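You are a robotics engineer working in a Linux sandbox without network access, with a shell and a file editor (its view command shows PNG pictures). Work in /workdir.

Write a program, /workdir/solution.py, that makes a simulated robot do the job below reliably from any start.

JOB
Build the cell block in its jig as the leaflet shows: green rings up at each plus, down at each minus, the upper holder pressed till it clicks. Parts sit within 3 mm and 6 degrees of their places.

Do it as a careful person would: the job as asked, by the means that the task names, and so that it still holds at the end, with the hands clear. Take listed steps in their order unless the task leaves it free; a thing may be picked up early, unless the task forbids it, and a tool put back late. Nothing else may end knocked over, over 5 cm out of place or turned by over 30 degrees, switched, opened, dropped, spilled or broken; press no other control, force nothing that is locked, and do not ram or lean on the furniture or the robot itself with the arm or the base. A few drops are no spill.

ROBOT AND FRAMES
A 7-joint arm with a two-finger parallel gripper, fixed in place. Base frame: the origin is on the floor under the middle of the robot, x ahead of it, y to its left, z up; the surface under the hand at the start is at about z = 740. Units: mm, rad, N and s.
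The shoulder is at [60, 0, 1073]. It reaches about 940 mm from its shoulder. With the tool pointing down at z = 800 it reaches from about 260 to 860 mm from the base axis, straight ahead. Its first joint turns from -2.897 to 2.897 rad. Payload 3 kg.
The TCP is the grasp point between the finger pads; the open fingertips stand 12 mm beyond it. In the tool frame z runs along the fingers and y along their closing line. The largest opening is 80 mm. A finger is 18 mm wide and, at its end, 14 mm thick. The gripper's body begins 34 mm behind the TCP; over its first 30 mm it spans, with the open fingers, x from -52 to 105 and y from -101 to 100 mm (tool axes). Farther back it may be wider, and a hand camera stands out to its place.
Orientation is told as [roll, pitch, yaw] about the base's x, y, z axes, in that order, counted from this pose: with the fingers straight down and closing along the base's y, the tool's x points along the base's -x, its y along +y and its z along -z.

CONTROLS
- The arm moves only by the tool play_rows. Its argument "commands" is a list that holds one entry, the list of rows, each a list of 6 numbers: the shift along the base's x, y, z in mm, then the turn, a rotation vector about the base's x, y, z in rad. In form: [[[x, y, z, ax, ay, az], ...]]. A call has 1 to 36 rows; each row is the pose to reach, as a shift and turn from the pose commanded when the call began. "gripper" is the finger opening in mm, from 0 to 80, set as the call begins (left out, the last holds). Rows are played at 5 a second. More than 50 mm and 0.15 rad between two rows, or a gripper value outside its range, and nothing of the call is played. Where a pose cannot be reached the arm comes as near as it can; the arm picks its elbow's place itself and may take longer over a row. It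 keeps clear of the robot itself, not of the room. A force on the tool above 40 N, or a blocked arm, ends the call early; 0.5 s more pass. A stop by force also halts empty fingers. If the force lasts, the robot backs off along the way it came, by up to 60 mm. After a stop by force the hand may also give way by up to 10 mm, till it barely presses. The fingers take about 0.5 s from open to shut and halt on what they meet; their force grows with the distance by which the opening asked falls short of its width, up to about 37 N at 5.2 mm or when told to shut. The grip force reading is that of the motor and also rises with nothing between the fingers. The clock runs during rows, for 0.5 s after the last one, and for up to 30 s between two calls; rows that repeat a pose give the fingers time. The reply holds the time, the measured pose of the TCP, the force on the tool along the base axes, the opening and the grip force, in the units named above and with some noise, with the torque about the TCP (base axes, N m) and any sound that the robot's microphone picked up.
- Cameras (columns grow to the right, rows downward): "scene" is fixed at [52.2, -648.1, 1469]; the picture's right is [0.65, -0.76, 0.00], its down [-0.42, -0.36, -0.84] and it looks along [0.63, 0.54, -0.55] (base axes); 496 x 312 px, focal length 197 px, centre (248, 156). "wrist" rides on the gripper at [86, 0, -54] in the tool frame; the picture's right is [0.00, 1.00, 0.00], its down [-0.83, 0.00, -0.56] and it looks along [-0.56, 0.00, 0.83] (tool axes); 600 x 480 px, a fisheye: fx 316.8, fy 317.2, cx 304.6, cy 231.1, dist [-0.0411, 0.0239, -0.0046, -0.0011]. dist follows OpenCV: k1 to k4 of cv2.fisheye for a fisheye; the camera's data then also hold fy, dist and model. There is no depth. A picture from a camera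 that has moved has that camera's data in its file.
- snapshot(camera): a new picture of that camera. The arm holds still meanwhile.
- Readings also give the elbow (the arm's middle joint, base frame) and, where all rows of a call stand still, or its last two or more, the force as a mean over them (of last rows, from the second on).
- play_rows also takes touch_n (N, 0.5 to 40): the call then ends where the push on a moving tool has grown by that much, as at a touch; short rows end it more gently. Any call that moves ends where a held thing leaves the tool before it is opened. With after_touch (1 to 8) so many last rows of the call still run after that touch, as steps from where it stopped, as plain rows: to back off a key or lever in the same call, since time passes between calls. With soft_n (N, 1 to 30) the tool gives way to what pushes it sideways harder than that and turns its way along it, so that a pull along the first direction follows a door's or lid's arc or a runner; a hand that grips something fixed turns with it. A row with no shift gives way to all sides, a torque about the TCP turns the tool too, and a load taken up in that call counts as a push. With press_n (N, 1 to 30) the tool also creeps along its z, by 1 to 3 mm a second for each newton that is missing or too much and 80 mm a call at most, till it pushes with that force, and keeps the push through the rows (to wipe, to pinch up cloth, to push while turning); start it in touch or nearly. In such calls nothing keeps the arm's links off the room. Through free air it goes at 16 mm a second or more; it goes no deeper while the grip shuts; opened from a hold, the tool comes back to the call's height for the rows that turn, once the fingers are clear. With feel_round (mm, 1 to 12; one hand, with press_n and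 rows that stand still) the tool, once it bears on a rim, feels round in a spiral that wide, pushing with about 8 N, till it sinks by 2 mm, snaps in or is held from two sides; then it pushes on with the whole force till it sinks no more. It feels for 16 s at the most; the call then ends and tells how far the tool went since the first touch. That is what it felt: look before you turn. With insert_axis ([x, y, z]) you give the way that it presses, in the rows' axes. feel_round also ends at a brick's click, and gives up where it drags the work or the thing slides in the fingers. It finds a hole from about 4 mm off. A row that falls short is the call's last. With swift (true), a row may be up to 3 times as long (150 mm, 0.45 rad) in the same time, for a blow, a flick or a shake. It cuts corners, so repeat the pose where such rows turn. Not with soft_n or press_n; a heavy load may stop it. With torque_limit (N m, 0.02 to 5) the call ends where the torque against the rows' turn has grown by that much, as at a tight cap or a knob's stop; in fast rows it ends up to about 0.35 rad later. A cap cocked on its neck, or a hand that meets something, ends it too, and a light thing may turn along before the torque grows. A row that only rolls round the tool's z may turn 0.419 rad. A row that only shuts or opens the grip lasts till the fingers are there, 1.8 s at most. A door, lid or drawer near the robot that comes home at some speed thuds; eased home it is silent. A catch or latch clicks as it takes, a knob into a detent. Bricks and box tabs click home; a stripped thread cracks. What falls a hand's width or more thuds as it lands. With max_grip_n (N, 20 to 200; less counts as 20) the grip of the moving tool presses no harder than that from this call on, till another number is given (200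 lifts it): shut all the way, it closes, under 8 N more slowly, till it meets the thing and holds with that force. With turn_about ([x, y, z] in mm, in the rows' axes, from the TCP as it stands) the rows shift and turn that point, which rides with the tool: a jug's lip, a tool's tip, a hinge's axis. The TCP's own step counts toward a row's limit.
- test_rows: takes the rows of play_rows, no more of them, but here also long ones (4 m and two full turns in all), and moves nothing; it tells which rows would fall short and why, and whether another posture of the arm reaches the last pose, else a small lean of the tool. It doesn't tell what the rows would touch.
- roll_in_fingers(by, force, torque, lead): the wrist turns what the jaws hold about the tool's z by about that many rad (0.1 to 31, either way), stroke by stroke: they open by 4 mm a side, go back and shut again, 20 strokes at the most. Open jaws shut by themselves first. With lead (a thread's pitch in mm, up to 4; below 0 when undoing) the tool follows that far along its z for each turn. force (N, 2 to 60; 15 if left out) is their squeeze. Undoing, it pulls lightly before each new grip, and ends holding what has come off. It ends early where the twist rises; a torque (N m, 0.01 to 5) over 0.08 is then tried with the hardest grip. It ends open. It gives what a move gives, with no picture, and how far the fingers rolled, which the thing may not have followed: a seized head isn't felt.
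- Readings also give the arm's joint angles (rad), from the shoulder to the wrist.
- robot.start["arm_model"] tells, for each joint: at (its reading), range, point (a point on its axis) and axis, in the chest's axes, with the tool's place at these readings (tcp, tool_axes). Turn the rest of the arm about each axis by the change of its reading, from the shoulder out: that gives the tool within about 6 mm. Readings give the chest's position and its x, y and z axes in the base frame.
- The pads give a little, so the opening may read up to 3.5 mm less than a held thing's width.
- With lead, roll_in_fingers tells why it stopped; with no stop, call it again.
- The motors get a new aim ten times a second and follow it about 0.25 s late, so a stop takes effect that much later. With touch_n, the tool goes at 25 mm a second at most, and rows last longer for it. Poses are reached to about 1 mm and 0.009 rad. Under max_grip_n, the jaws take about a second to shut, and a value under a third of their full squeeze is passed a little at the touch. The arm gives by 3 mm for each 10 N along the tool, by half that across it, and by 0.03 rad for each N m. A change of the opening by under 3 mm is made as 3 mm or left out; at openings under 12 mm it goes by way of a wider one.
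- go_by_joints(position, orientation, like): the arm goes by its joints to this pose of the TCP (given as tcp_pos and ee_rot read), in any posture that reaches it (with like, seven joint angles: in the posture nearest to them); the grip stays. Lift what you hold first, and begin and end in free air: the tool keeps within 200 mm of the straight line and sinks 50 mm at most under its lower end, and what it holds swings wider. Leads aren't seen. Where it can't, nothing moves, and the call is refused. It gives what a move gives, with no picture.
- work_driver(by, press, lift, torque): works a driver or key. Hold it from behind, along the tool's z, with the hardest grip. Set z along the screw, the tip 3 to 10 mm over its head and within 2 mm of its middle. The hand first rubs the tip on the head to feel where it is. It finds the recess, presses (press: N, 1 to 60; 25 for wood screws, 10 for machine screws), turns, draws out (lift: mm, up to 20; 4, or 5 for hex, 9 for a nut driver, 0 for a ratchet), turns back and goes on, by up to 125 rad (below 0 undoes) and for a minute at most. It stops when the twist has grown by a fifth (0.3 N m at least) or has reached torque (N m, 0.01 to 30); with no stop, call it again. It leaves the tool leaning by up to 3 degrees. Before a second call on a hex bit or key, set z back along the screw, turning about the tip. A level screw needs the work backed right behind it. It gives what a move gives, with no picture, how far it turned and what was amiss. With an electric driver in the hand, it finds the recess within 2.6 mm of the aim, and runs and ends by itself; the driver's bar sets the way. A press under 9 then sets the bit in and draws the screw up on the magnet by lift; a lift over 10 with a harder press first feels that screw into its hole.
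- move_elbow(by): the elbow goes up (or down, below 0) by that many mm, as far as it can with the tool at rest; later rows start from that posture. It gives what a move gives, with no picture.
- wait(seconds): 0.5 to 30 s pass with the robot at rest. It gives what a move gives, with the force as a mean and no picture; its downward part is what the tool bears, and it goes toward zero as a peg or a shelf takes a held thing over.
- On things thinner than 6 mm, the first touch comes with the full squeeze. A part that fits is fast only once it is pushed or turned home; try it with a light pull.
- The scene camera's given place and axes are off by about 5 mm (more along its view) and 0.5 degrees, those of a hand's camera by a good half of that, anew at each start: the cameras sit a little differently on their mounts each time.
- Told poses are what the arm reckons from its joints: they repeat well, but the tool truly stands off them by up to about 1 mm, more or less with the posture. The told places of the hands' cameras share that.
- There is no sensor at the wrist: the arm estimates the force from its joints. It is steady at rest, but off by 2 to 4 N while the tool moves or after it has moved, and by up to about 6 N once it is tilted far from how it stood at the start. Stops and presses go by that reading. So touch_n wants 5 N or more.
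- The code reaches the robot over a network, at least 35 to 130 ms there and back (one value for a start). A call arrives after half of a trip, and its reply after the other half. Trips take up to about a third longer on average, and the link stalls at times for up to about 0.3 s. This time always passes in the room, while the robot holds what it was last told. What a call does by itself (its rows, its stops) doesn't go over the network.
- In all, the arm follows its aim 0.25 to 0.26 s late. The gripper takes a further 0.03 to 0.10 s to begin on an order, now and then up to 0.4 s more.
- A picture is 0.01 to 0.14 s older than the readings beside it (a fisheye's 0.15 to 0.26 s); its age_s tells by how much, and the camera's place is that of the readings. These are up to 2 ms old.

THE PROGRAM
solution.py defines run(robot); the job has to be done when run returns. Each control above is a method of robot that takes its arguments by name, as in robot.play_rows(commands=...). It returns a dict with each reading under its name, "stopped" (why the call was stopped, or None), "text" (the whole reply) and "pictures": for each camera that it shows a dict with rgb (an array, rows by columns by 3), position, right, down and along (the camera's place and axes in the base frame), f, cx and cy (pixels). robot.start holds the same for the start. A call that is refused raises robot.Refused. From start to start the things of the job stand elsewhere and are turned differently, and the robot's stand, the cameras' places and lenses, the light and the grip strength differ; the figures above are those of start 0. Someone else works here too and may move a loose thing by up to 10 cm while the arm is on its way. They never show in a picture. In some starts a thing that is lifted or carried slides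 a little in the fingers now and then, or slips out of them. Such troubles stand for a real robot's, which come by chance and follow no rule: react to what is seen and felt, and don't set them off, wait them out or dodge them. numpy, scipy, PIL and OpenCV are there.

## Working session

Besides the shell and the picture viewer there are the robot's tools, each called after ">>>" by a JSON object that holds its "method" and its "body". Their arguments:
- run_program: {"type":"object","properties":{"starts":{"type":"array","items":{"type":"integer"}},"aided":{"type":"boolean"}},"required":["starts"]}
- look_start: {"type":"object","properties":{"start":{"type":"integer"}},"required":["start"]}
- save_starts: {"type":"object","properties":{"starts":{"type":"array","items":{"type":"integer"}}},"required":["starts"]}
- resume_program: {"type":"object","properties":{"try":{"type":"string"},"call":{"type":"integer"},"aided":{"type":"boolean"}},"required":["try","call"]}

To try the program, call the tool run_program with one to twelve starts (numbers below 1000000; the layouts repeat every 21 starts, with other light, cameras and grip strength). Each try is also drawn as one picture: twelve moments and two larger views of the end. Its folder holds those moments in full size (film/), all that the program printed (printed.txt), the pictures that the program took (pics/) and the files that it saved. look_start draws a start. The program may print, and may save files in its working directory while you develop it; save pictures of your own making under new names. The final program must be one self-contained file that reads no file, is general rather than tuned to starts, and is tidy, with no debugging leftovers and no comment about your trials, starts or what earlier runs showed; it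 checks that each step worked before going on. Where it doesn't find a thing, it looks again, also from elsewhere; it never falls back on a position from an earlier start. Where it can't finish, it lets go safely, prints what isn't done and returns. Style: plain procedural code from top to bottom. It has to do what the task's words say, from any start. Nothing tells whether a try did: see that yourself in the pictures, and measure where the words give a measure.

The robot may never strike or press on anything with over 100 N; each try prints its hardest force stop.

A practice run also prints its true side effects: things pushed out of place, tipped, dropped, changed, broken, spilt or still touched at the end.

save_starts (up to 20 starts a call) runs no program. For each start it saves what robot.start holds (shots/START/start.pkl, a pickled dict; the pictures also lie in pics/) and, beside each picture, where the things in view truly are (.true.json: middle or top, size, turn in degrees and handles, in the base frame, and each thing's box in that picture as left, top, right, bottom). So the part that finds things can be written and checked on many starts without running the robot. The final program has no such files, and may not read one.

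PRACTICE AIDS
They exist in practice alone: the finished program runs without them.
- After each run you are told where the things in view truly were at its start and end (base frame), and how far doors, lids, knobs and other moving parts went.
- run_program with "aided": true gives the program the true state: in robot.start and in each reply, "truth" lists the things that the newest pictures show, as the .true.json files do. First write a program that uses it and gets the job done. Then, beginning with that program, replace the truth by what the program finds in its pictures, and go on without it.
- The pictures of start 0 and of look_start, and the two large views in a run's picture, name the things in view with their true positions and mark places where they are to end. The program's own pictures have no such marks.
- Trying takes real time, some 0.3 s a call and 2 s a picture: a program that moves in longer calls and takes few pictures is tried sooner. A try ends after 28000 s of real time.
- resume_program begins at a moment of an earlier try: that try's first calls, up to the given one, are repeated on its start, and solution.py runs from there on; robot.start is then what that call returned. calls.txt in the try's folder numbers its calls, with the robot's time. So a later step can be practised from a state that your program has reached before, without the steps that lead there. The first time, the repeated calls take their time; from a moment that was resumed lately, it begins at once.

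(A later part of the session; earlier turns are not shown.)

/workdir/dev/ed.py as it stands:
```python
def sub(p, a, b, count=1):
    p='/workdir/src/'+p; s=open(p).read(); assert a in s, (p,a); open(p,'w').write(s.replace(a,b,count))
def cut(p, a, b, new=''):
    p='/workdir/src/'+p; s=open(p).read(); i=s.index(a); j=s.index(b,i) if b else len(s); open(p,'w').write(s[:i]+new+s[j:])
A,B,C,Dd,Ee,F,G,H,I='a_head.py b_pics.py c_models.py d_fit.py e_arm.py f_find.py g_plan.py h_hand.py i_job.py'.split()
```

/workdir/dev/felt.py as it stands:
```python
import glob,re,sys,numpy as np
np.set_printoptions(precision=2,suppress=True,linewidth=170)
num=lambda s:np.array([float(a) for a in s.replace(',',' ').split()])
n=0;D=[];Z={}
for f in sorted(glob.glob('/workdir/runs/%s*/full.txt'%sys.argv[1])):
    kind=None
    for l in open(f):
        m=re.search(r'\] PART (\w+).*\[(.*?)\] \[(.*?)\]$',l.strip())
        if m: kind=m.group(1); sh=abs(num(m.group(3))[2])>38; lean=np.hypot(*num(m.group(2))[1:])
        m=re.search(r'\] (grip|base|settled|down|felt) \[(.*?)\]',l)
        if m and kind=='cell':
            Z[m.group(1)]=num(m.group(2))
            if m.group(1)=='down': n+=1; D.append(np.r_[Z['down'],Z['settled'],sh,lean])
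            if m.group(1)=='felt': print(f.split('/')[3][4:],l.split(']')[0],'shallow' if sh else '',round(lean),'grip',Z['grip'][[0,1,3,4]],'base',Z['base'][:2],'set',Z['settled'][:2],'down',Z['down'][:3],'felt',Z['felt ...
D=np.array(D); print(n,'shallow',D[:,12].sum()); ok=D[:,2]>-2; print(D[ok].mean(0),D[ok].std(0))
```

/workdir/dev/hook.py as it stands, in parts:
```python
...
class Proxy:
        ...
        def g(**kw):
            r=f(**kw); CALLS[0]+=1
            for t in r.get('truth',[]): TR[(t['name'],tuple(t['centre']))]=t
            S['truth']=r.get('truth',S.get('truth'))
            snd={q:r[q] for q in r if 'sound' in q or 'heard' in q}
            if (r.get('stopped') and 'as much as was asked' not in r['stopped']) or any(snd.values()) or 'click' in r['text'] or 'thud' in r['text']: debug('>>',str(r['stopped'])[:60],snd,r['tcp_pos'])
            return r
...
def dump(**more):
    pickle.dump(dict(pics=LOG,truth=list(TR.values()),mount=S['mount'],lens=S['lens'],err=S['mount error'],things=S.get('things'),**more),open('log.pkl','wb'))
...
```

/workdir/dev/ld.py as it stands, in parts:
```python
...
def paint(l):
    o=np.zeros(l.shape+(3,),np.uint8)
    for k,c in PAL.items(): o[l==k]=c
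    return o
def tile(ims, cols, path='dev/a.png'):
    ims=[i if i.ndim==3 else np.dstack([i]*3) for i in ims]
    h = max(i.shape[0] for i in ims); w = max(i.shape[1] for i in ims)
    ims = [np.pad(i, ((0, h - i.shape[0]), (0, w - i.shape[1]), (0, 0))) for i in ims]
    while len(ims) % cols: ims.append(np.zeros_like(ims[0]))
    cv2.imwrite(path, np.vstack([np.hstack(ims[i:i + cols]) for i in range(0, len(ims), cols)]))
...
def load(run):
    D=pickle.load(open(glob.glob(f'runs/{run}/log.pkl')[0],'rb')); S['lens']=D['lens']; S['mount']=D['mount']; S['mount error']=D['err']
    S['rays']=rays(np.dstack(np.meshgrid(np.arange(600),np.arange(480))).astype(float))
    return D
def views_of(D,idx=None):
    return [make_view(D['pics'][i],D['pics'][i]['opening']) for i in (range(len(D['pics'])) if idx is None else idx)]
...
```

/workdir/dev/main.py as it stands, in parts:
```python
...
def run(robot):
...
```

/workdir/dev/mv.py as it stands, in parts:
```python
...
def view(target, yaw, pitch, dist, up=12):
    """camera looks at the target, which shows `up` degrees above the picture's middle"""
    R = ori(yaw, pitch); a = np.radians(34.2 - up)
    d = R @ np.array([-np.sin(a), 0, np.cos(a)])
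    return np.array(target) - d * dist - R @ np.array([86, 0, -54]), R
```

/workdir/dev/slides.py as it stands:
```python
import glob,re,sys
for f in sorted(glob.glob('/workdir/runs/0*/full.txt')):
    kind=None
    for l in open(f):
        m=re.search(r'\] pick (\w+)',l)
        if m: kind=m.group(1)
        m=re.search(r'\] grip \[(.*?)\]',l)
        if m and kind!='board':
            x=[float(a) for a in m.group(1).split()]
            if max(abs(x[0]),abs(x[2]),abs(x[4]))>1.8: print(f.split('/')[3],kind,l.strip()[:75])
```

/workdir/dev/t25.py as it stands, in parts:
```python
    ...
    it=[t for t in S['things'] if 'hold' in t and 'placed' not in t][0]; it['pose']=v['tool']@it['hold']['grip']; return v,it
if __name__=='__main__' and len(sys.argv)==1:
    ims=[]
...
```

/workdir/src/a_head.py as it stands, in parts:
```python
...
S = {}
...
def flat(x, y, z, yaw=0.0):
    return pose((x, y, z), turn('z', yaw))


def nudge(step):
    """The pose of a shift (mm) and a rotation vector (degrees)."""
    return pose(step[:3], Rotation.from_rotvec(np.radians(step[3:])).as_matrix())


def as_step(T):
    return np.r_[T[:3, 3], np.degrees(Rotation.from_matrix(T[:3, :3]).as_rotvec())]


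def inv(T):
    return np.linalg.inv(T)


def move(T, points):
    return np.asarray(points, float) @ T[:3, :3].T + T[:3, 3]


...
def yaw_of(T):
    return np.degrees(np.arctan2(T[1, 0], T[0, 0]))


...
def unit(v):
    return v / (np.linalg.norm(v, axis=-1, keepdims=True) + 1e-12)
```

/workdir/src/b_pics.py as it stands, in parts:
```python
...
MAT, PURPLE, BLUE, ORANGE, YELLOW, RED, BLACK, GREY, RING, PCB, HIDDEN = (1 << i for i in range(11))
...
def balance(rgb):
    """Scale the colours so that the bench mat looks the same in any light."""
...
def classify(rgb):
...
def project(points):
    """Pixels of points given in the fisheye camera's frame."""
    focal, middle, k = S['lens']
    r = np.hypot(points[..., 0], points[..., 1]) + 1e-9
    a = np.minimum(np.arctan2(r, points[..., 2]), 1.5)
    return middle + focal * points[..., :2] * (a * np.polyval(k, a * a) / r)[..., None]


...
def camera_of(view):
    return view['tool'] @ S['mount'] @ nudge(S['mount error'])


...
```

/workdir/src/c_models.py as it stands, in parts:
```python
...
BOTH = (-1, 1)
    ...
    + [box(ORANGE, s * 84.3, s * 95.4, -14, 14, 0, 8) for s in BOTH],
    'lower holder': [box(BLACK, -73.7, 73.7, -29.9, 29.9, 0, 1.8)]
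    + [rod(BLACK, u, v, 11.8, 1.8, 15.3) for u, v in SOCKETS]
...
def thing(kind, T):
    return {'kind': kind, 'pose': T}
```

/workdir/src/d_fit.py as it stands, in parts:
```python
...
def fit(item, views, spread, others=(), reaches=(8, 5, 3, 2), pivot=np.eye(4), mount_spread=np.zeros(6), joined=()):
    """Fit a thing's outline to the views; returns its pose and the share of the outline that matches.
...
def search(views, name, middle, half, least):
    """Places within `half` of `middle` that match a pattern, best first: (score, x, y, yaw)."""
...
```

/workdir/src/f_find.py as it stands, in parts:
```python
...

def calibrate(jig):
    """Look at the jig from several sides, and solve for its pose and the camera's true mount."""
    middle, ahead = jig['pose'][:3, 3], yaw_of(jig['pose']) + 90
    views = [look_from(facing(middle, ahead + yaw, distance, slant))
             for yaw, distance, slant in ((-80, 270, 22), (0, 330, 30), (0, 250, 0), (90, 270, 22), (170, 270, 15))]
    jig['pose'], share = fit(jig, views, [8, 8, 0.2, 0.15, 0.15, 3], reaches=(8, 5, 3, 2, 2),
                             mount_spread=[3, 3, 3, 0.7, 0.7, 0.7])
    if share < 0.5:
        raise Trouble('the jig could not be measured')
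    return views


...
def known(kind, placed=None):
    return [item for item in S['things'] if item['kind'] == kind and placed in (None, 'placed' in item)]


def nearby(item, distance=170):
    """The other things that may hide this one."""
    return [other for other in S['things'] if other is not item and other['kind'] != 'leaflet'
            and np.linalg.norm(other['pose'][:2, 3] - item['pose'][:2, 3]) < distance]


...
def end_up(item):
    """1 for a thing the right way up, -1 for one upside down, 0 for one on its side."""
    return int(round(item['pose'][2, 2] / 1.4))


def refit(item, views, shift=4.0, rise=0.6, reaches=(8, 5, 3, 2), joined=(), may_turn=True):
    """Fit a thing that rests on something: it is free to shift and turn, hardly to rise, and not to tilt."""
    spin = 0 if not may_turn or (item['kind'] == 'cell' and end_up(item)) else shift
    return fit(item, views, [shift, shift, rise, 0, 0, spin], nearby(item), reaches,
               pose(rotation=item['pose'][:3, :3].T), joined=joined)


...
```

```bash
cd /workdir && python dev/felt.py 02 | cut -c1-200; python dev/slides.py 2>&1 | tail -30 | cut -c1-200
```

```text
start1 [73 p20  7 grip [-0.7  -0.49  0.35 -0.51] base [0.75 1.08] set [-0.32 -0.36] down [ -1.53   0.29 -13.06] felt [-1.23 -1.92  0.78]
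start1 [224 p47  0 grip [-0.34 -0.42  0.3  -0.68] base [0.57 0.26] set [0.67 0.8 ] down [  0.71   0.18 -13.66] felt [ 0.07 -1.79 -0.18]
start16 [287 p60 shallow 0 grip [ 3.74  0.82  0.55 -1.89] base [-0.18 -0.05] set [ 0.09 -0.2 ] down [-0.03  0.62 -2.69] felt [-1.85 -0.2  -3.26]
start16 [297 p61 shallow 0 grip [ 0.76 -0.03 -0.31  1.52] base [ 0.42 -0.35] set [ 0.08 -0.47] down [ 0.09 -0.01 -2.69] felt [ 0.93  1.95 -2.67]
start6 [62 p20  7 grip [-0.29  0.35 -0.18 -0.33] base [0.14 0.37] set [ 0.01 -0.11] down [ -1.36  -0.1  -12.96] felt [-2.32 -0.05  0.54]
start6 [276 p56 shallow 0 grip [-0.13  0.53  1.04  0.23] base [-0.59 -0.39] set [ 0.07 -0.18] down [-0.58 -0.6  -3.53] felt [-1.89  2.26 12.52]
start12 [66 p20  14 grip [-0.32  0.51 -0.03 -0.29] base [0.25 0.28] set [-0.18  0.05] down [ -3.04  -0.17 -12.81] felt [-2.16 -0.36  0.96]
start12 [306 p64 shallow 0 grip [-0.27  0.63  1.07 -0.07] base [ 0.76 -0.19] set [-0.39 -0.6 ] down [-0.17 -1.44 -4.48] felt [-2.13  1.69 11.57]
start14 [69 p20  14 grip [-0.37  1.04 -0.05 -0.29] base [0.28 1.24] set [-0.81 -0.02] down [ -3.18  -0.45 -13.01] felt [-0.77 -0.65  0.19]
start14 [335 p80 shallow 0 grip [-0.31  1.1   0.85 -0.14] base [-0.2  -0.07] set [-0.82 -0.14] down [-0.64  0.02 -4.37] felt [ 1.4   0.99 11.55]
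start18 [232 p54  14 grip [-0.24  0.15 -0.52 -0.51] base [0.2  0.75] set [-0.84 -0.61] down [ -3.8   -0.73 -12.77] felt [-0.58  1.    0.42]
start4 [58 p20  7 grip [-0.33 -0.08  0.02 -0.22] base [1.12 0.56] set [-0.06 -0.24] down [ -1.78  -0.31 -12.79] felt [-2.5  -0.03  0.88]
start4 [208 p47  7 grip [-0.42 -0.07  0.26 -0.53] base [0.68 0.55] set [-0.09 -0.23] down [ -1.82  -0.16 -13.04] felt [-1.33 -0.33  0.2 ]
start4 [292 p63 shallow 0 grip [-0.27 -0.18 -0.78 -0.3 ] base [ 0.86 -0.28] set [0.01 0.33] down [ 0.42 -0.79 -4.74] felt [ 2.38 -1.33 -2.22]
start7 [69 p20  14 grip [-0.51 -0.1   0.16 -0.38] base [0.33 0.59] set [ 0.08 -0.88] down [ -2.53  -0.63 -12.37] felt [-2.63 -0.95  1.32]
start7 [217 p48  7 grip [-0.1   0.16 -0.22 -0.44] base [0.59 0.32] set [0.11 0.1 ] down [ -1.28   0.26 -12.69] felt [-0.9   3.61  0.33]
start7 [279 p60 shallow 0 grip [-0.39 -0.08 -0.6  -0.2 ] base [0.55 0.66] set [ 0.1  -0.12] down [ 0.52 -0.05 -3.85] felt [ 1.44  0.75 -1.65]
start8 [65 p20  0 grip [-0.25 -1.   -0.24 -0.32] base [-0.06  0.51] set [0.48 0.13] down [  0.79   0.01 -12.89] felt [-1.97 -2.    0.91]
start8 [298 p64 shallow 0 grip [-0.37 -1.17 -0.44 -0.21] base [0.23 0.25] set [ 0.05 -0.03] down [ 0.65  0.15 -5.03] felt [-0.59 -0.98  8.77]
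start9 [219 p54  0 grip [ 0.04  0.21 -0.53 -0.4 ] base [0.2  1.16] set [0.91 0.07] down [  0.84   0.16 -12.08] felt [-0.89  3.69  0.57]
212 shallow 54.0
[-0.17  0.04  0.29 -0.03 -0.04  0.01 -0.01 -0.01 -0.02 -0.03 -0.01  0.01  0.24  2.43] [0.34 0.37 0.65 0.19 0.17 0.16 0.28 0.3  0.32 0.16 0.16 0.16 0.42 6.7 ]
018_start15 cell [189 p44] grip [ 1.81 -0.7  -0.47  0.67 -0.14  0.38] [0.58, 0.58, 0.57, 0.6
020_start1 cell [180 p40] grip [ 0.01 -0.37  6.31  0.67 -2.54 -0.45] [0.34, 0.83, 0.79, 0.7
020_start1 cell [301 p63] grip [ 2.71 -0.63 -2.95 -0.7  -1.88 -0.26] [0.58, 0.58, 0.6, 0.58
020_start16 cell [204 p44] grip [ 3.29  1.06 -1.6   0.13 -1.72 -0.04] [0.59, 0.56, 0.68, 0.6
020_start16 cell [245 p52] grip [ 3.12  1.05 -1.65 -0.06 -1.67 -0.1 ] [0.59, 0.56, 0.62, 0.6
020_start16 cell [281 p60] grip [ 3.74  0.82 -2.45  0.55 -1.89 -0.2 ] [0.57, 0.52, 0.57, 0.5
021_start1 upper [381 p11] grip [-0.29 -0.04  2.44 -0.17  1.95  0.31] [0.72, 0.86, 0.79, 0.8
022_start2 upper [457 p52] grip [ 0.31 -0.22  1.94 -0.19  0.29 -0.09] [0.95, 0.89, 0.83, 0.8
022_start2 plate [537 p65] grip [ 0.11 -0.18  4.52  0.01 -1.31 -0.18] [0.0, 0.94, 0.88, 0.88
023_start13 cell [323 p66] grip [-0.28  0.13  3.39  0.19 -0.09  0.13] [0.62, 0.76, 0.7, 0.7,
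023_start13 plate [478 p101] grip [ 0.01  0.05  4.52  0.   -1.18 -0.08] [0.0, -0.06, -0.12, 0
023_start18 upper [409 p88] grip [-0.79  0.23  0.79 -0.17  3.94 -0.11] [0.68, 0.83, 0.77, 0.7
023_start18 plate [564 p127] grip [-0.35  0.41  4.03  0.24 -4.6  -0.07] [0.0, 0.94, 0.88, 0.8
023_start7 cell [322 p75] grip [ 0.59 -0.06  0.41 -0.63 -8.94 -0.07] [0.34, 0.72, 0.66, 0.6
023_start7 cell [365 p87] grip [-1.25 -0.21  0.85 -0.08 10.08  0.23] [0.49, 0.85, 0.79, 0.6
```

```bash
cd /workdir && cat > dev/felt2.py <<'E'
import glob,re,sys,numpy as np
np.set_printoptions(precision=2,suppress=True,linewidth=170)
num=lambda s:np.array([float(a) for a in s.replace(',',' ').split()])
R=[]
for pat in sys.argv[1:]:
  for f in sorted(glob.glob('/workdir/runs/%s*/full.txt'%pat)):
    kind=None;Z={}
    for l in open(f):
        m=re.search(r'\] PART (\w+).*\[(.*?)\] \[(.*?)\]$',l.strip())
        if m: kind=m.group(1); g=num(m.group(3)); sh=abs(g[2])>38; lean=np.hypot(*num(m.group(2))[1:]); yaw=num(m.group(2))[0]; k=0
        m=re.search(r'\] (grip|base|settled|down|felt) \[(.*?)\]',l)
        if m and kind=='cell':
            Z[m.group(1)]=num(m.group(2))
            if m.group(1)=='down':
                G=Z['grip']; L=abs(g[2])+35
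                R.append(np.r_[int(f.split('start')[1].split('/')[0]),Z['down'][2]<-2,sh,lean,G[0]+np.radians(G[4])*L,G[1]-np.radians(G[3])*L,Z['settled'][0]+np.radians(Z['settled'][4])*L,Z['settled'][1]-np.radians(Z['settled'][3])*L,Z['down'][0]+np.radians(Z['down'][4])*L,Z['down'][1]-np.radians(Z['down'][3])*L,Z['base'][:2],np.sign(g[2]),yaw])
R=np.array(R); R=R[abs(R[:,4])<1.6]
print('cols: start miss shallow lean gripx gripy setx sety downx downy basex basey sign yaw')
for n,m in (('ok',R[:,1]==0),('miss',R[:,1]==1)):
    print(n,m.sum(),R[m].mean(0)[2:12],R[m].std(0)[4:12])
for s in np.unique(R[:,0]):
    m=R[:,0]==s; ok=m&(R[:,1]==0); print(int(s),m.sum(),int(R[m,1].sum()),'grip',R[m,4:6].mean(0),R[m,4:6].std(0),'down',R[ok,8:10].mean(0),R[ok,8:10].std(0))
for sg in (1,-1):
    m=(R[:,12]==sg)&(R[:,1]==0); print(sg,m.sum(),R[m].mean(0)[2:12])
print(R[R[:,1]==1])
E
python dev/felt2.py 02
```

```text
cols: start miss shallow lean gripx gripy setx sety downx downy basex basey sign yaw
ok 190 [ 0.23  2.45 -0.34  0.28 -0.03  0.02 -0.22  0.07 -0.   -0.  ] [0.46 0.63 0.32 0.35 0.39 0.46 0.47 0.43]
miss 20 [ 0.4   4.55 -0.53 -0.02 -0.01 -0.08 -0.85 -0.1   0.31  0.39] [0.52 0.67 0.42 0.41 1.35 0.48 0.42 0.45]
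0 12 0 grip [-0.38  0.44] [0.26 0.27] down [-0.42  0.38] [0.28 0.33]
1 12 2 grip [-0.9  -0.55] [0.48 0.62] down [-0.25 -0.3 ] [0.63 0.41]
2 12 0 grip [-0.3   0.07] [0.35 0.42] down [-0.17  0.16] [0.32 0.37]
3 12 0 grip [-0.12  0.55] [0.38 0.6 ] down [-0.1  -0.02] [0.38 0.35]
4 12 3 grip [-0.68  0.06] [0.3  0.43] down [-0.39  0.04] [0.25 0.34]
5 12 0 grip [0.04 0.84] [0.44 0.69] down [0.18 0.02] [0.26 0.42]
6 12 2 grip [-0.4   0.16] [0.31 0.4 ] down [-0.26  0.03] [0.33 0.38]
7 12 3 grip [-0.69  0.22] [0.34 0.41] down [-0.46 -0.09] [0.32 0.25]
8 12 2 grip [-0.69 -0.79] [0.25 0.44] down [-0.34 -0.7 ] [0.4  0.48]
9 12 1 grip [-0.57  0.36] [0.21 0.37] down [-0.29  0.19] [0.28 0.23]
10 12 0 grip [-0.38  0.36] [0.26 0.33] down [-0.33  0.38] [0.41 0.54]
11 12 0 grip [0.13 0.13] [0.47 0.53] down [ 0.06 -0.12] [0.3  0.41]
12 12 2 grip [-0.46  0.11] [0.24 0.47] down [-0.3   0.07] [0.26 0.26]
13 17 0 grip [-0.24  0.07] [0.25 0.45] down [-0.06 -0.03] [0.26 0.4 ]
14 12 2 grip [-0.35  0.87] [0.3 0.5] down [-0.27  0.69] [0.27 0.21]
16 13 2 grip [0.24 0.65] [0.7  0.68] down [-0.13  0.15] [0.41 0.25]
18 12 1 grip [-0.46  0.69] [0.31 0.36] down [-0.39  0.23] [0.36 0.34]
1 100 [ 0.    2.78 -0.44  0.3  -0.04  0.05 -0.25  0.11  0.09 -0.04]
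-1 90 [ 0.49  2.08 -0.23  0.24 -0.03 -0.01 -0.17  0.02 -0.11  0.04]
[[ 1.    1.    0.    7.   -1.25 -0.87 -0.32 -0.17 -1.53  0.48  0.75  1.08  1.   45.  ]
 [ 1.    1.    0.    0.   -1.08 -0.74  0.62  0.9   0.66  0.28  0.57  0.26 -1.   60.  ]
 [16.    1.    1.    0.    1.32  0.11  0.08 -0.23 -0.04  0.59 -0.18 -0.05 -1.    0.  ]
 [16.    1.    1.    0.   -0.12 -0.98  0.12  0.21 -0.05  0.37 -0.19  0.16 -1.    0.  ]
 [ 6.    1.    0.    7.   -0.65  0.54  0.09  0.02 -1.28  0.03  0.14  0.37  1.   45.  ]
 [ 6.    1.    1.    0.    0.17 -0.8  -0.07 -0.19 -0.8  -0.54 -0.59 -0.39 -1.    0.  ]
 [12.    1.    0.   14.   -0.63  0.54 -0.06  0.08 -2.92 -0.14  0.25  0.28  1.    0.  ]
 [12.    1.    1.    0.   -0.36 -0.74 -0.11 -0.73  0.11 -1.57  0.76 -0.19 -1.   15.  ]
 [14.    1.    0.   14.   -0.68  1.09 -0.64  0.23 -2.88 -0.2   0.28  1.24  1.   30.  ]
 [14.    1.    1.    0.   -0.49  0.01 -1.   -0.49 -0.67  0.11 -0.2  -0.07 -1.   15.  ]
 [18.    1.    0.   14.   -0.86  0.79 -0.83 -0.56 -3.79 -0.68  0.2   0.75 -1.   60.  ]
 [ 4.    1.    0.    7.   -0.57 -0.1  -0.11 -0.27 -1.7  -0.21  1.12  0.56  1.   30.  ]
 [ 4.    1.    0.    7.   -0.99 -0.35 -0.05  0.01 -1.78  0.08  0.68  0.55 -1.   60.  ]
 [ 4.    1.    1.    0.   -0.65  0.82  0.14  0.66  0.55 -0.46  0.86 -0.28 -1.   15.  ]
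 [ 7.    1.    0.   14.   -0.92 -0.27  0.42 -0.85 -2.19 -0.6   0.33  0.59  1.   45.  ]
 [ 7.    1.    0.    7.   -0.58  0.4   0.2  -0.14 -1.19  0.02  0.59  0.32 -1.   60.  ]
 [ 7.    1.    1.    0.   -0.65  0.69  0.14 -0.24  0.71 -0.01  0.55  0.66 -1.   15.  ]
 [ 8.    1.    0.    0.   -0.6  -0.74  0.32  0.14  0.5   0.02 -0.06  0.51  1.   15.  ]
 [ 8.    1.    1.    0.   -0.64 -0.61 -0.    0.01  0.74  0.19  0.23  0.25 -1.   15.  ]
 [ 9.    1.    0.    0.   -0.39  0.78  0.79  0.09  0.59  0.3   0.2   1.16 -1.   60.  ]]
```

```bash
cd /workdir && cat >> dev/felt2.py <<'E'
print('regress')
ok=R[R[:,1]==0].copy()
# base change in tool frame: block yaw -90 -> base dx = by, dy = -bx
a=np.radians(ok[:,13]); wx,wy=ok[:,11],-ok[:,10]
bx=-(np.cos(a)*wx+np.sin(a)*wy); by=-np.sin(a)*wx+np.cos(a)*wy
st=(ok[:,0][:,None]==np.unique(ok[:,0])).astype(float)
for name,y,X in (('x',ok[:,8],np.c_[ok[:,4],ok[:,6],bx]),('y',ok[:,9],np.c_[ok[:,5],ok[:,7],by])):
    for lab,A in (('pooled',np.c_[X,np.ones(len(y))]),('within',np.c_[X,st])):
        c,res,_,_=np.linalg.lstsq(A,y,rcond=None); r=y-A@c; se=np.sqrt(np.diag(np.linalg.inv(A.T@A)))*r.std()
        print(name,lab,c[:4],se[:3],r.std())
E
python dev/felt2.py 02 | tail -5
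```

```text
regress
x pooled [ 0.18  0.43 -0.16 -0.14] [0.05 0.08 0.05] 0.3417284862827255
x within [ 0.03  0.4  -0.14 -0.34] [0.06 0.07 0.05] 0.3156278304713641
y pooled [0.21 0.29 0.01 0.01] [0.05 0.09 0.08] 0.43311768571227327
y within [-0.04  0.26  0.05  0.41] [0.06 0.08 0.06] 0.3531953183335348
```

```bash
cd /workdir && cat > dev/t36.py <<'E'
exec(open('/workdir/dev/ld.py').read())
ims=[]
for r,i in (('023_start8',3),('023_start14',7),('023_start5',9)):
    D=load(r); p=D['pics'][i]; rgb=balance(p['rgb'].astype(np.float32)); l=classify(rgb)
    cam=S['mount']@nudge(S['mount error']); o=p['opening']; print(o,S['mount error'])
    im=np.clip(rgb[...,::-1],0,255).astype(np.uint8)[300:440,150:470]; im=cv2.resize(im,None,fx=3,fy=3,interpolation=cv2.INTER_CUBIC)
    for s in (-1,1):
        for x,y,z in product((-9,9),(o/2,o/2+14),(12,-12)):
            u,v=project(move(inv(cam),(x,s*y,z))); cv2.circle(im,(int((u-150+.5)*3),int((v-300+.5)*3)),2,(0,0,255),-1)
    ims+= [im,cv2.resize(paint(l)[300:440,150:470],None,fx=3,fy=3,interpolation=cv2.INTER_NEAREST)]
tile(ims,2)
E
python dev/t36.py
```

```text
79.9 [ 0.97  3.26  0.15 -0.08  0.15  0.25]
79.9 [ 2.08 -0.07 -1.22  0.34  0.28 -0.41]
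80.0 [0.53 0.53 5.13 0.39 0.16 0.06]
```

View /workdir/dev/a.png

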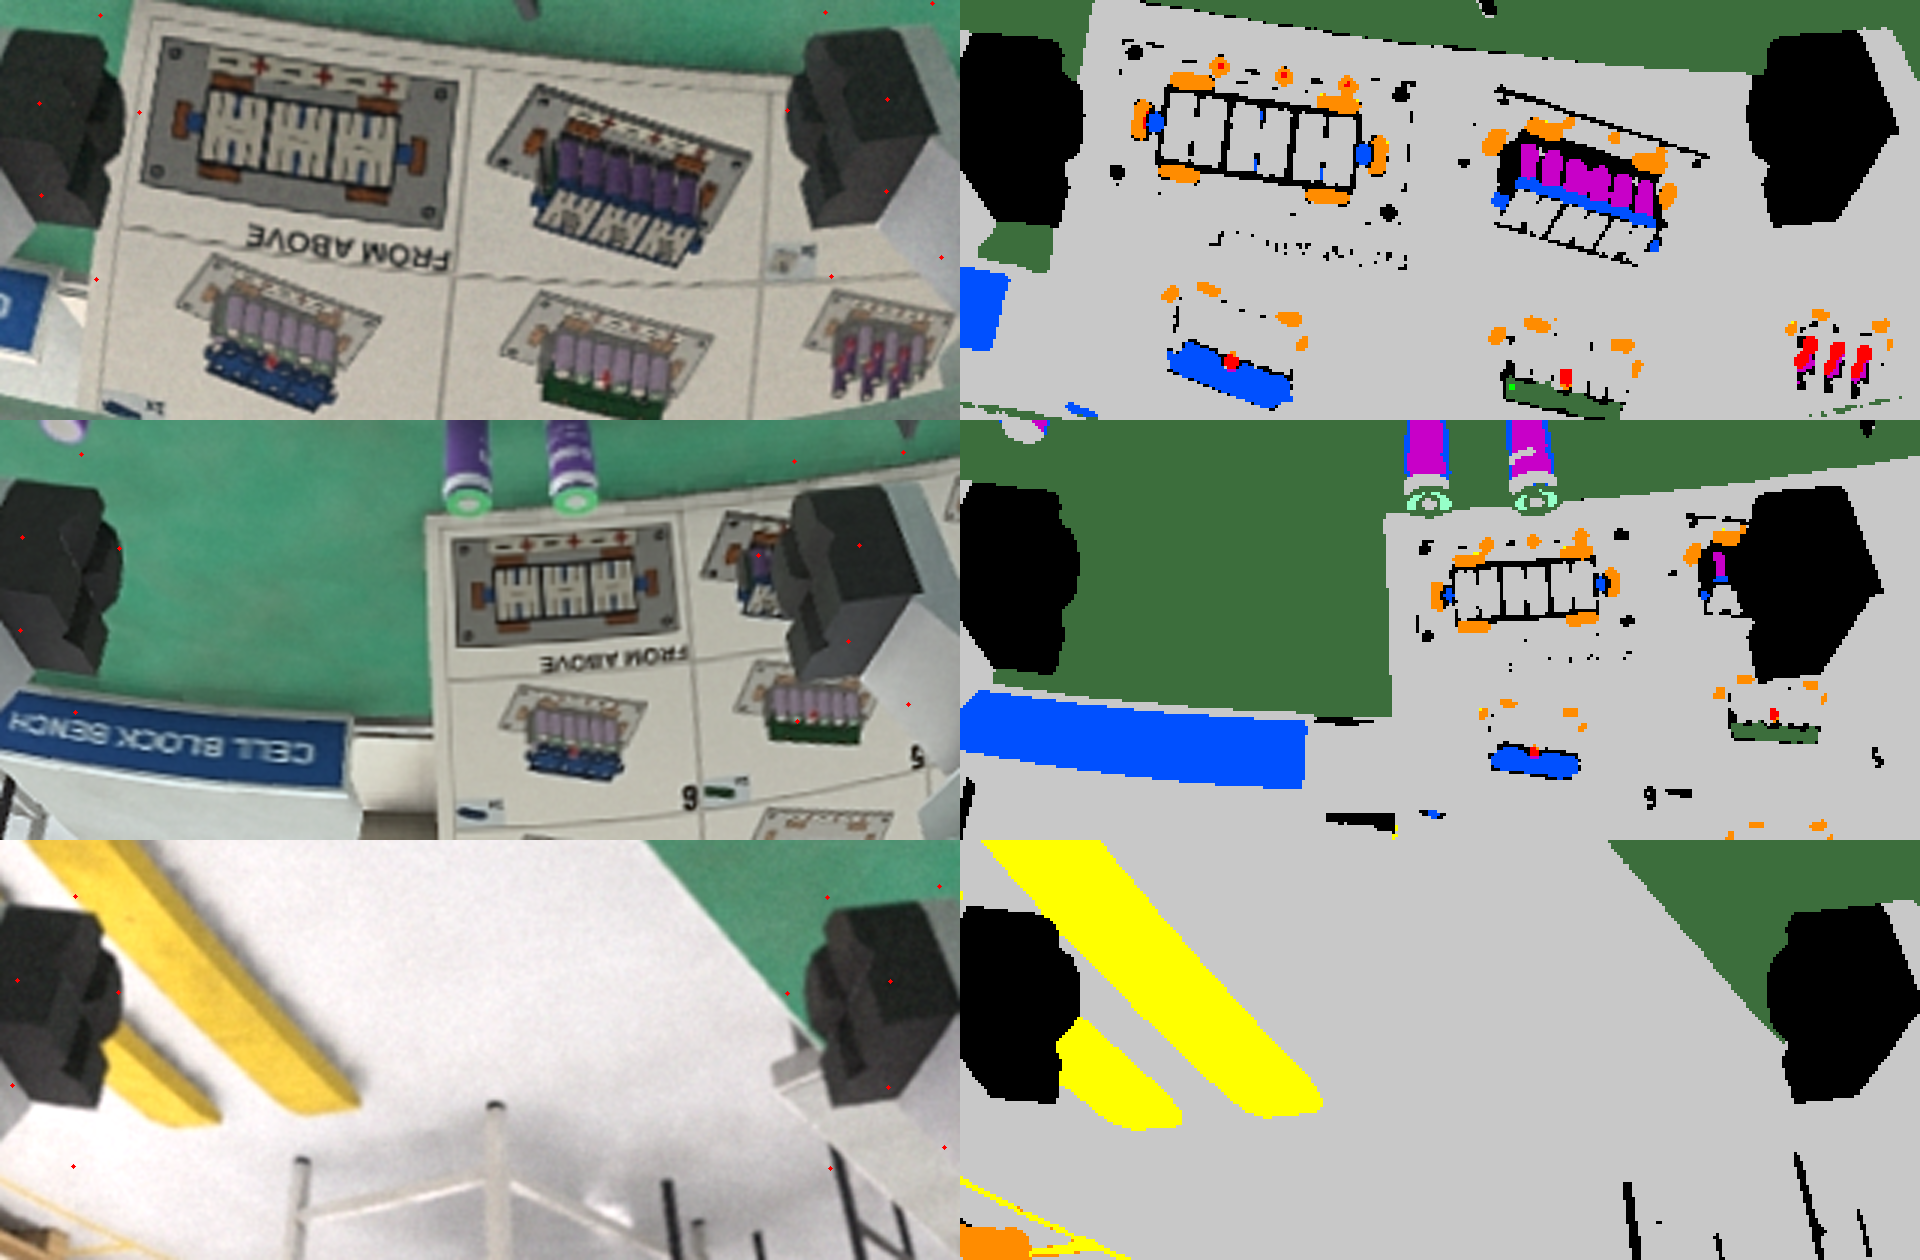

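```bash
cd /workdir && cat > dev/t37.py <<'E'
exec(open('/workdir/dev/ld.py').read())
import subprocess,re
out=subprocess.run('python dev/felt2.py 02',shell=True,capture_output=True,text=True).stdout
for r in sorted(glob.glob('runs/02[03]_start*'),key=lambda r:int(r.split('start')[1])):
    D=load(r[5:]); s=r.split('start')[1]
    rgb=np.median([balance(p['rgb'].astype(np.float32)) for p in D['pics'][:14]],axis=0).astype(np.float32)
    cam=S['mount']@nudge(S['mount error']); res=[]
    for side in (-1,1):
        y=np.arange(32,46,0.05); best=[]
        for z in np.arange(-4,8.1,1):
            px=project(move(inv(cam),np.c_[0*y,side*y,0*y+z])).astype(np.float32)
            g=cv2.remap(rgb,px[None],None,cv2.INTER_CUBIC)[0,:,1]; d=gaussian_filter1d(g,5,order=1); best.append(y[d.argmin()])
        res.append(best)
    res=np.array(res)
    line=[l for l in out.split('\n') if l.startswith(s+' ')][0]
    print(s,'mid',np.median(res[1]-res[0]).round(2)/2,'half',(res.sum(0)/2).min().round(2),'err',S['mount error'],re.sub(r'\] \[.*?\]',']',line))
E
python dev/t37.py
```

```text
0 mid 0.975 half 36.1 err [ 2.47  0.07 -2.42  0.33  0.19  0.02] 0 12 0 grip [-0.38  0.44] down [-0.42  0.38]
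1 mid -0.7 half 36.47 err [-1.82 -0.64  1.28 -0.14 -0.16 -0.39] 1 12 2 grip [-0.9  -0.55] down [-0.25 -0.3 ]
2 mid -0.1 half 36.15 err [-0.11  1.7  -1.46 -0.13  0.25 -0.19] 2 12 0 grip [-0.3   0.07] down [-0.17  0.16]
3 mid 0.75 half 36.65 err [-2.31  0.4  -2.8  -0.04  0.15 -0.29] 3 12 0 grip [-0.12  0.55] down [-0.1  -0.02]
4 mid 0.0 half 36.1 err [ 1.51  1.05 -0.33 -0.07 -0.   -0.45] 4 12 3 grip [-0.68  0.06] down [-0.39  0.04]
5 mid 1.425 half 36.32 err [0.53 0.53 5.13 0.39 0.16 0.06] 5 12 0 grip [0.04 0.84] down [0.18 0.02]
6 mid 0.55 half 36.0 err [ 3.37 -0.66 -3.87  0.29 -0.08  0.01] 6 12 2 grip [-0.4   0.16] down [-0.26  0.03]
7 mid -0.075 half 35.9 err [ 0.73  2.85  5.27 -0.2  -0.13 -0.2 ] 7 12 3 grip [-0.69  0.22] down [-0.46 -0.09]
8 mid -0.95 half 36.12 err [ 0.97  3.26  0.15 -0.08  0.15  0.25] 8 12 2 grip [-0.69 -0.79] down [-0.34 -0.7 ]
9 mid 0.1 half 36.17 err [-0.3  -0.82  3.39 -0.41  0.61  0.11] 9 12 1 grip [-0.57  0.36] down [-0.29  0.19]
10 mid 0.275 half 36.15 err [-0.99  0.85 -4.17 -0.04  0.07  0.52] 10 12 0 grip [-0.38  0.36] down [-0.33  0.38]
11 mid 0.425 half 36.87 err [ 1.51 -2.13 -6.09  0.   -0.2  -0.29] 11 12 0 grip [0.13 0.13] down [ 0.06 -0.12]
12 mid 0.55 half 35.95 err [1.5  1.96 2.99 0.47 0.07 0.11] 12 12 2 grip [-0.46  0.11] down [-0.3   0.07]
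13 mid 0.25 half 36.25 err [ 1.38  0.07  2.94 -0.06  0.54 -0.26] 13 17 0 grip [-0.24  0.07] down [-0.06 -0.03]
13 mid 0.125 half 36.15 err [ 1.21  0.38  3.06  0.01  0.56 -0.24] 13 17 0 grip [-0.24  0.07] down [-0.06 -0.03]
14 mid 1.275 half 35.87 err [ 2.08 -0.07 -1.22  0.34  0.28 -0.41] 14 12 2 grip [-0.35  0.87] down [-0.27  0.69]
16 mid 0.975 half 36.37 err [ 0.31 -1.94  1.04 -0.15  0.16 -0.24] 16 13 2 grip [0.24 0.65] down [-0.13  0.15]
18 mid 0.375 half 36.1 err [ 0.43 -0.28  2.92 -0.07  0.54 -0.17] 18 12 1 grip [-0.46  0.69] down [-0.39  0.23]
```

```bash
cd /workdir && cat > dev/t38.py <<'E'
exec(open('/workdir/dev/ld.py').read())
from scipy.optimize import least_squares
R=[]
for r in sorted(glob.glob('runs/02[03]_start*'),key=lambda r:int(r.split('start')[1])):
    D=load(r[5:]); s=r.split('start')[1]
    V=views_of(D,range(1,6))
    black=np.mean([classify(v['rgb'])==BLACK for v in V],0)>0.7
    n,blobs=cv2.connectedComponents(black.astype(np.uint8))
    cam=S['mount']@nudge(S['mount error']); ds=[]; ar=[]
    for side in BOTH:
        u,v=project(move(inv(S['mount']),(0,side*46,0))).astype(int)
        m=blobs==blobs[v,u]; ds.append(unit(S['rays'][m].mean(0))); ar.append(m.sum())
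    R.append((s,cam,np.array(ds),S['mount'])); print(s,ar,end='; ')
def shift(cam,ds,P):
    d=ds@cam[:3,:3].T; A=np.eye(3)-d[:,:,None]*d[:,None,:]
    return np.linalg.solve(A.sum(0),sum(a@(p-cam[:3,3]) for a,p in zip(A,P)))
for x in (0,3):
  f=lambda q:np.array([shift(c,ds,[(x,-q[0],q[1]),(x,q[0],q[1])]) for s,c,ds,_ in R])
  q=least_squares(lambda q:f(q).ravel(),[46,0]).x; print('\n',x,q,f(q).mean(0),f(q).std(0))
f=lambda q:np.array([shift(c,ds,[(q[2],-q[0],q[1]),(q[2],q[0],q[1])]) for s,c,ds,_ in R])
q=np.r_[q,3]
for (s,c,ds,m),t in zip(R,f(q)): print(s,t, t@c[:3,:3], 'total',(c[:3,3]+t-m[:3,3])@m[:3,:3], 'roll',np.degrees(np.diff(np.arctan2(*(ds@c[:3,:3].T)[:,[2,0]].T)))[0].round(2))
E
python dev/t38.py
```

```text
0 [np.int64(2040), np.int64(2096)]; 1 [np.int64(2230), np.int64(2263)]; 2 [np.int64(2207), np.int64(2246)]; 3 [np.int64(2079), np.int64(2113)]; 4 [np.int64(2209), np.int64(2253)]; 5 [np.int64(2387), np.int64(2447)]; 6 [np.int64(2024), np.int64(2098)]; 7 [np.int64(2394), np.int64(2466)]; 8 [np.int64(2258), np.int64(2313)]; 9 [np.int64(2348), np.int64(2372)]; 10 [np.int64(2034), np.int64(2081)]; 11 [np.int64(1945), np.int64(1964)]; 12 [np.int64(2299), np.int64(2366)]; 13 [np.int64(2361), np.int64(2398)]; 13 [np.int64(2360), np.int64(2396)]; 14 [np.int64(2215), np.int64(2248)]; 16 [np.int64(2199), np.int64(2240)]; 18 [np.int64(2296), np.int64(2322)]; 
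 0 [44.89  2.81] [ 0.   -0.31  0.  ] [0.55 0.6  0.51]

 3 [43.32  0.85] [ 0.01 -0.32  0.  ] [0.56 0.6  0.53]
0 [ 0.59 -0.85 -0.11] [-0.84 -0.43 -0.43] total [ 1.63 -0.36 -2.85] roll -0.09
1 [-0.65  0.6  -1.02] [ 0.59  1.12 -0.47] total [-1.22  0.48  0.8 ] roll -0.2
2 [ 0.15  0.13 -0.03] [ 0.13 -0.11 -0.11] total [ 0.02  1.59 -1.57] roll 0.0
3 [-0.92 -0.88  0.37] [-0.89  0.55  0.82] total [-3.19  0.96 -1.98] roll -0.14
4 [0.36 0.05 0.34] [ 0.06 -0.49  0.07] total [ 1.57  0.57 -0.26] roll -0.1
5 [-0.49 -1.48 -0.48] [-1.48  0.68 -0.13] total [-0.95  1.21  5.01] roll -0.06
6 [ 0.69 -0.38  0.46] [-0.38 -0.83 -0.  ] total [ 2.98 -1.49 -3.88] roll -0.0
7 [ 0.49  0.08 -0.6 ] [ 0.08 -0.06 -0.77] total [0.81 2.78 4.5 ] roll -0.0
8 [-0.03  0.99  0.43] [ 0.99 -0.22  0.38] total [1.96 3.04 0.53] roll 0.06
9 [-0.03 -0.16 -0.7 ] [-0.15  0.43 -0.56] total [-0.46 -0.4   2.83] roll 0.01
10 [ 0.32 -0.35  0.48] [-0.35 -0.53  0.22] total [-1.34  0.32 -3.95] roll 0.02
11 [-1.32 -0.35 -0.43] [-0.35  1.34  0.39] total [ 1.17 -0.79 -5.7 ] roll 0.05
12 [ 0.51 -0.49 -0.2 ] [-0.49 -0.31 -0.45] total [1.   1.66 2.54] roll -0.04
13 [-0.2  -0.15  0.4 ] [-0.16 -0.06  0.44] total [1.23 0.01 3.39] roll -0.01
13 [ 0.04 -0.02  0.39] [-0.02 -0.25  0.3 ] total [1.19 0.13 3.35] roll 0.01
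14 [ 0.85 -1.22  1.17] [-1.22 -1.36  0.49] total [ 0.85 -1.43 -0.73] roll -0.06
16 [-0.32 -0.98 -0.3 ] [-0.98  0.43 -0.07] total [-0.68 -1.5   0.97] roll -0.05
18 [ 0.16 -0.36 -0.16] [-0.36 -0.04 -0.22] total [ 0.07 -0.32  2.7 ] roll -0.04
```

```bash
cd /workdir && cp -r src src_023 && python - <<'E'
exec(open('/workdir/dev/ed.py').read())
sub(B,"return view['tool'] @ S['mount'] @ nudge(S['mount error'])","return view['tool'] @ nudge(S['mount error']) @ S['mount']")
sub(F,'''def calibrate(jig):
    """Look at the jig from several sides, and solve for its pose and the camera's true mount."""
''','''def camera_shift(views):
    """How far the camera is off its told place, as the black tips of the open fingers show it."""
    black = np.mean([classify(view['rgb']) == BLACK for view in views], 0) > 0.7
    _, blobs = cv2.connectedComponents(black.astype(np.uint8))
    across, offsets = np.zeros((3, 3)), np.zeros(3)
    for side in BOTH:
        tip = np.array([3.0, side * 43.32, 0.85])
        u, v = project(move(inv(S['mount']), tip)).astype(int)
        sight = S['mount'][:3, :3] @ unit(S['rays'][blobs == np.median(blobs[v - 9:v + 10, u - 9:u + 10])].mean(0))
        across += np.eye(3) - np.outer(sight, sight)
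        offsets += (np.eye(3) - np.outer(sight, sight)) @ (tip - S['mount'][:3, 3])
    return np.linalg.solve(across, offsets)


def calibrate(jig):
    """Look at the jig from several sides, and solve for its pose and the camera's true mount."""
''')
sub(F,'''    jig['pose'], share = fit(jig, views, [8, 8, 0.2, 0.15, 0.15, 3], reaches=(8, 5, 3, 2, 2),
                             mount_spread=[3, 3, 3, 0.7, 0.7, 0.7])
''','''    S['mount error'] = np.r_[camera_shift(views), 0, 0, 0]
    jig['pose'], share = fit(jig, views, [8, 8, 0.2, 0.15, 0.15, 3], reaches=(8, 5, 3, 2, 2),
                             mount_spread=[0.1, 0.05, 0.1, 0.7, 0.7, 0.7])
''')
E
cat >> dev/ld.py <<'E'
_load=load
def load(run):
    D=_load(run)
    if int(run[:3])<=23: S['mount error']=D['err']=as_step(S['mount']@nudge(D['err'])@inv(S['mount']))
    return D
def recal(D,spread=(0.1,0.05,0.1,.7,.7,.7)):
    V=views_of(D,range(1,6)); j=[t for t in D['things'] if t['kind']=='jig'][0]
    S['mount error']=np.r_[camera_shift(V),0,0,0]
    return fit(thing('jig',flat(*j['pose'][:2,3],748.2,yaw_of(j['pose']))),V,[8,8,.2,.15,.15,3],reaches=(8,5,3,2,2),mount_spread=np.array(spread))
E
cat > dev/t39.py <<'E'
exec(open('/workdir/dev/ld.py').read())
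import re
from multiprocessing import Pool
num=lambda s:np.array([float(a) for a in s.replace(',',' ').split()])
def one(r):
    D=load(r[5:]); old=D['err']; j0=[t for t in D['things'] if t['kind']=='jig'][0]['pose']
    J,sh=recal(D); new=S['mount error']
    kind=None; rows=[]
    for l in open(r+'/full.txt'):
        m=re.search(r'\] PART (\w+).*\[(.*?)\] \[(.*?)\]$',l.strip())
        if m: kind=m.group(1); lean=np.hypot(*num(m.group(2))[1:])
        m=re.search(r'p(\d+)\] base \[(.*?)\]',l)
        if m: pic=int(m.group(1))
        m=re.search(r'p(\d+)\] down \[(.*?)\]',l)
        if m and kind=='cell':
            down=num(m.group(2)); v=views_of(D,[pic])[0]; S['things']=D['pics'][pic]['things']
            it=[t for t in S['things'] if 'hold' in t and 'placed' not in t][0]; it['pose']=v['tool']@it['hold']['grip']
            base=known('lower holder')[0]; row=[]
            end=np.array([0,0,-35.*end_up(it)])
            for e in (old,new):
                S['mount error']=e
                T,s1=fit(it,[v],[0.2,1,.3,.6,.2,.6],nearby(it),(5,3,2),inv(it['hold']['grip']))
                Bp,s2=refit(base,[v],1.0,.5,(4,3,2),known('cell',True))
                p=move(T,end); row+=[(p-move(it['pose'],end))@v['tool'][:3,:2], (move(Bp,move(inv(base['pose']),p))-p)@v['tool'][:3,:2], Bp[:2,3]]
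            rows.append(np.r_[np.concatenate(row),down[:3],lean])
    return r,old,new,j0,J,sh,np.array(rows)
if __name__=='__main__':
    out=Pool(2).map(one,sorted(glob.glob('runs/02[03]_start*'),key=lambda r:int(r.split('start')[1])))
    pickle.dump(out,open('dev/t39.pkl','wb'))
    for r,old,new,j0,J,sh,R in out:
        if not len(R): continue
        ok=(R[:,14]>-2)&(abs(R[:,0])<1.6); ch=(R[:,8:10]-R[:,6:8])-(R[:,2:4]-R[:,0:2])
        print(r[14:],'jig',J[:3,3],round(sh,2),'grip old',np.median(R[:,:2],0),'new',np.median(R[:,6:8],0),'basesd',R[:,4:6].std(0),R[:,10:12].std(0),'aim change',ch.mean(0),'pull',R[ok,12:14].mean(0))
E
time python dev/t39.py
```

```text
0 jig [595.64 150.45 748.32] 1.0 grip old [-0.37  0.55] new [-0.19 -0.04] basesd [0.15 0.25] [0.33 0.35] aim change [0.02 0.17] pull [-0.24  0.34]
1 jig [594.65  98.46 748.81] 0.99 grip old [-1.14 -0.62] new [-1.41 -0.23] basesd [0.41 0.42] [0.48 0.35] aim change [-0.05 -0.06] pull [-0.18 -0.28]
2 jig [595.07 201.75 748.22] 0.98 grip old [-0.45  0.05] new [-0.41  0.21] basesd [0.51 0.36] [0.53 0.31] aim change [-0.   -0.06] pull [-0.15 -0.  ]
3 jig [644.22 100.57 747.93] 0.98 grip old [-0.11  0.78] new [-0.4  0.2] basesd [0.46 0.33] [0.39 0.17] aim change [-0.04  0.18] pull [-0.06 -0.04]
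4 jig [595.   149.19 748.01] 0.98 grip old [-0.67 -0.12] new [-0.54 -0.07] basesd [0.34 0.29] [0.4  0.41] aim change [ 0.02 -0.01] pull [-0.39  0.  ]
5 jig [645.21 150.7  748.54] 0.98 grip old [-0.    1.08] new [-0.22  0.04] basesd [0.33 0.53] [0.3  0.42] aim change [-0.01  0.33] pull [0.15 0.02]
6 jig [645.95  99.77 747.96] 0.98 grip old [-0.38  0.31] new [-0.1   0.01] basesd [0.3 0.5] [0.45 0.54] aim change [0.04 0.08] pull [-0.24  0.02]
7 jig [595.66  99.94 748.62] 1.0 grip old [-0.58  0.26] new [-0.44  0.32] basesd [0.4  0.71] [0.45 0.75] aim change [ 0.03 -0.03] pull [-0.37  0.01]
8 jig [594.25  99.55 747.93] 0.97 grip old [-0.62 -1.01] new [-0.6 -0.3] basesd [0.36 0.24] [0.4  0.46] aim change [-0.01 -0.19] pull [-0.19 -0.54]
9 jig [595.43 100.3  748.63] 0.99 grip old [-0.52  0.23] new [-0.59  0.25] basesd [0.61 0.53] [0.61 0.47] aim change [0.01 0.01] pull [-0.2   0.18]
10 jig [595.57 100.03 747.91] 0.98 grip old [-0.38  0.5 ] new [-0.23  0.26] basesd [0.24 0.4 ] [0.31 0.47] aim change [0.02 0.07] pull [-0.21  0.29]
11 jig [594.44 150.3  748.39] 0.97 grip old [0.03 0.04] new [-0.52 -0.22] basesd [0.37 0.33] [0.36 0.21] aim change [-0.    0.06] pull [ 0.04 -0.03]
12 jig [595.91  99.97 748.41] 0.99 grip old [-0.49  0.23] new [-0.31 -0.16] basesd [0.29 0.54] [0.31 0.55] aim change [0.   0.11] pull [-0.3   0.02]
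13 jig [594.86 100.49 747.92] 0.98 grip old [-0.22 -0.04] new [-0.27 -0.03] basesd [0.28 0.22] [0.28 0.21] aim change [-0.05 -0.  ] pull [-0.06 -0.03]
13 jig [594.8  100.49 747.94] 0.97 grip old [-0.34  0.05] new [-0.26  0.15] basesd [0.31 0.32] [0.31 0.27] aim change [-0.01 -0.04] pull [-0.09 -0.08]
14 jig [595.04 150.33 747.58] 0.98 grip old [-0.32  0.88] new [0.07 0.09] basesd [0.28 0.32] [0.34 0.51] aim change [-0.03  0.22] pull [-0.2   0.47]
16 jig [595.05 100.28 748.38] 0.99 grip old [-0.09  0.75] new [-0.2  0.1] basesd [0.2  0.49] [0.43 0.4 ] aim change [-0.01  0.18] pull [-0.09  0.05]
18 jig [595.35 150.38 748.31] 0.99 grip old [-0.54  0.63] new [-0.5   0.49] basesd [0.38 0.63] [0.41 0.66] aim change [0.   0.04] pull [-0.34  0.04]
real	0m53.715s
user	1m37.794s
sys	0m0.430s
```

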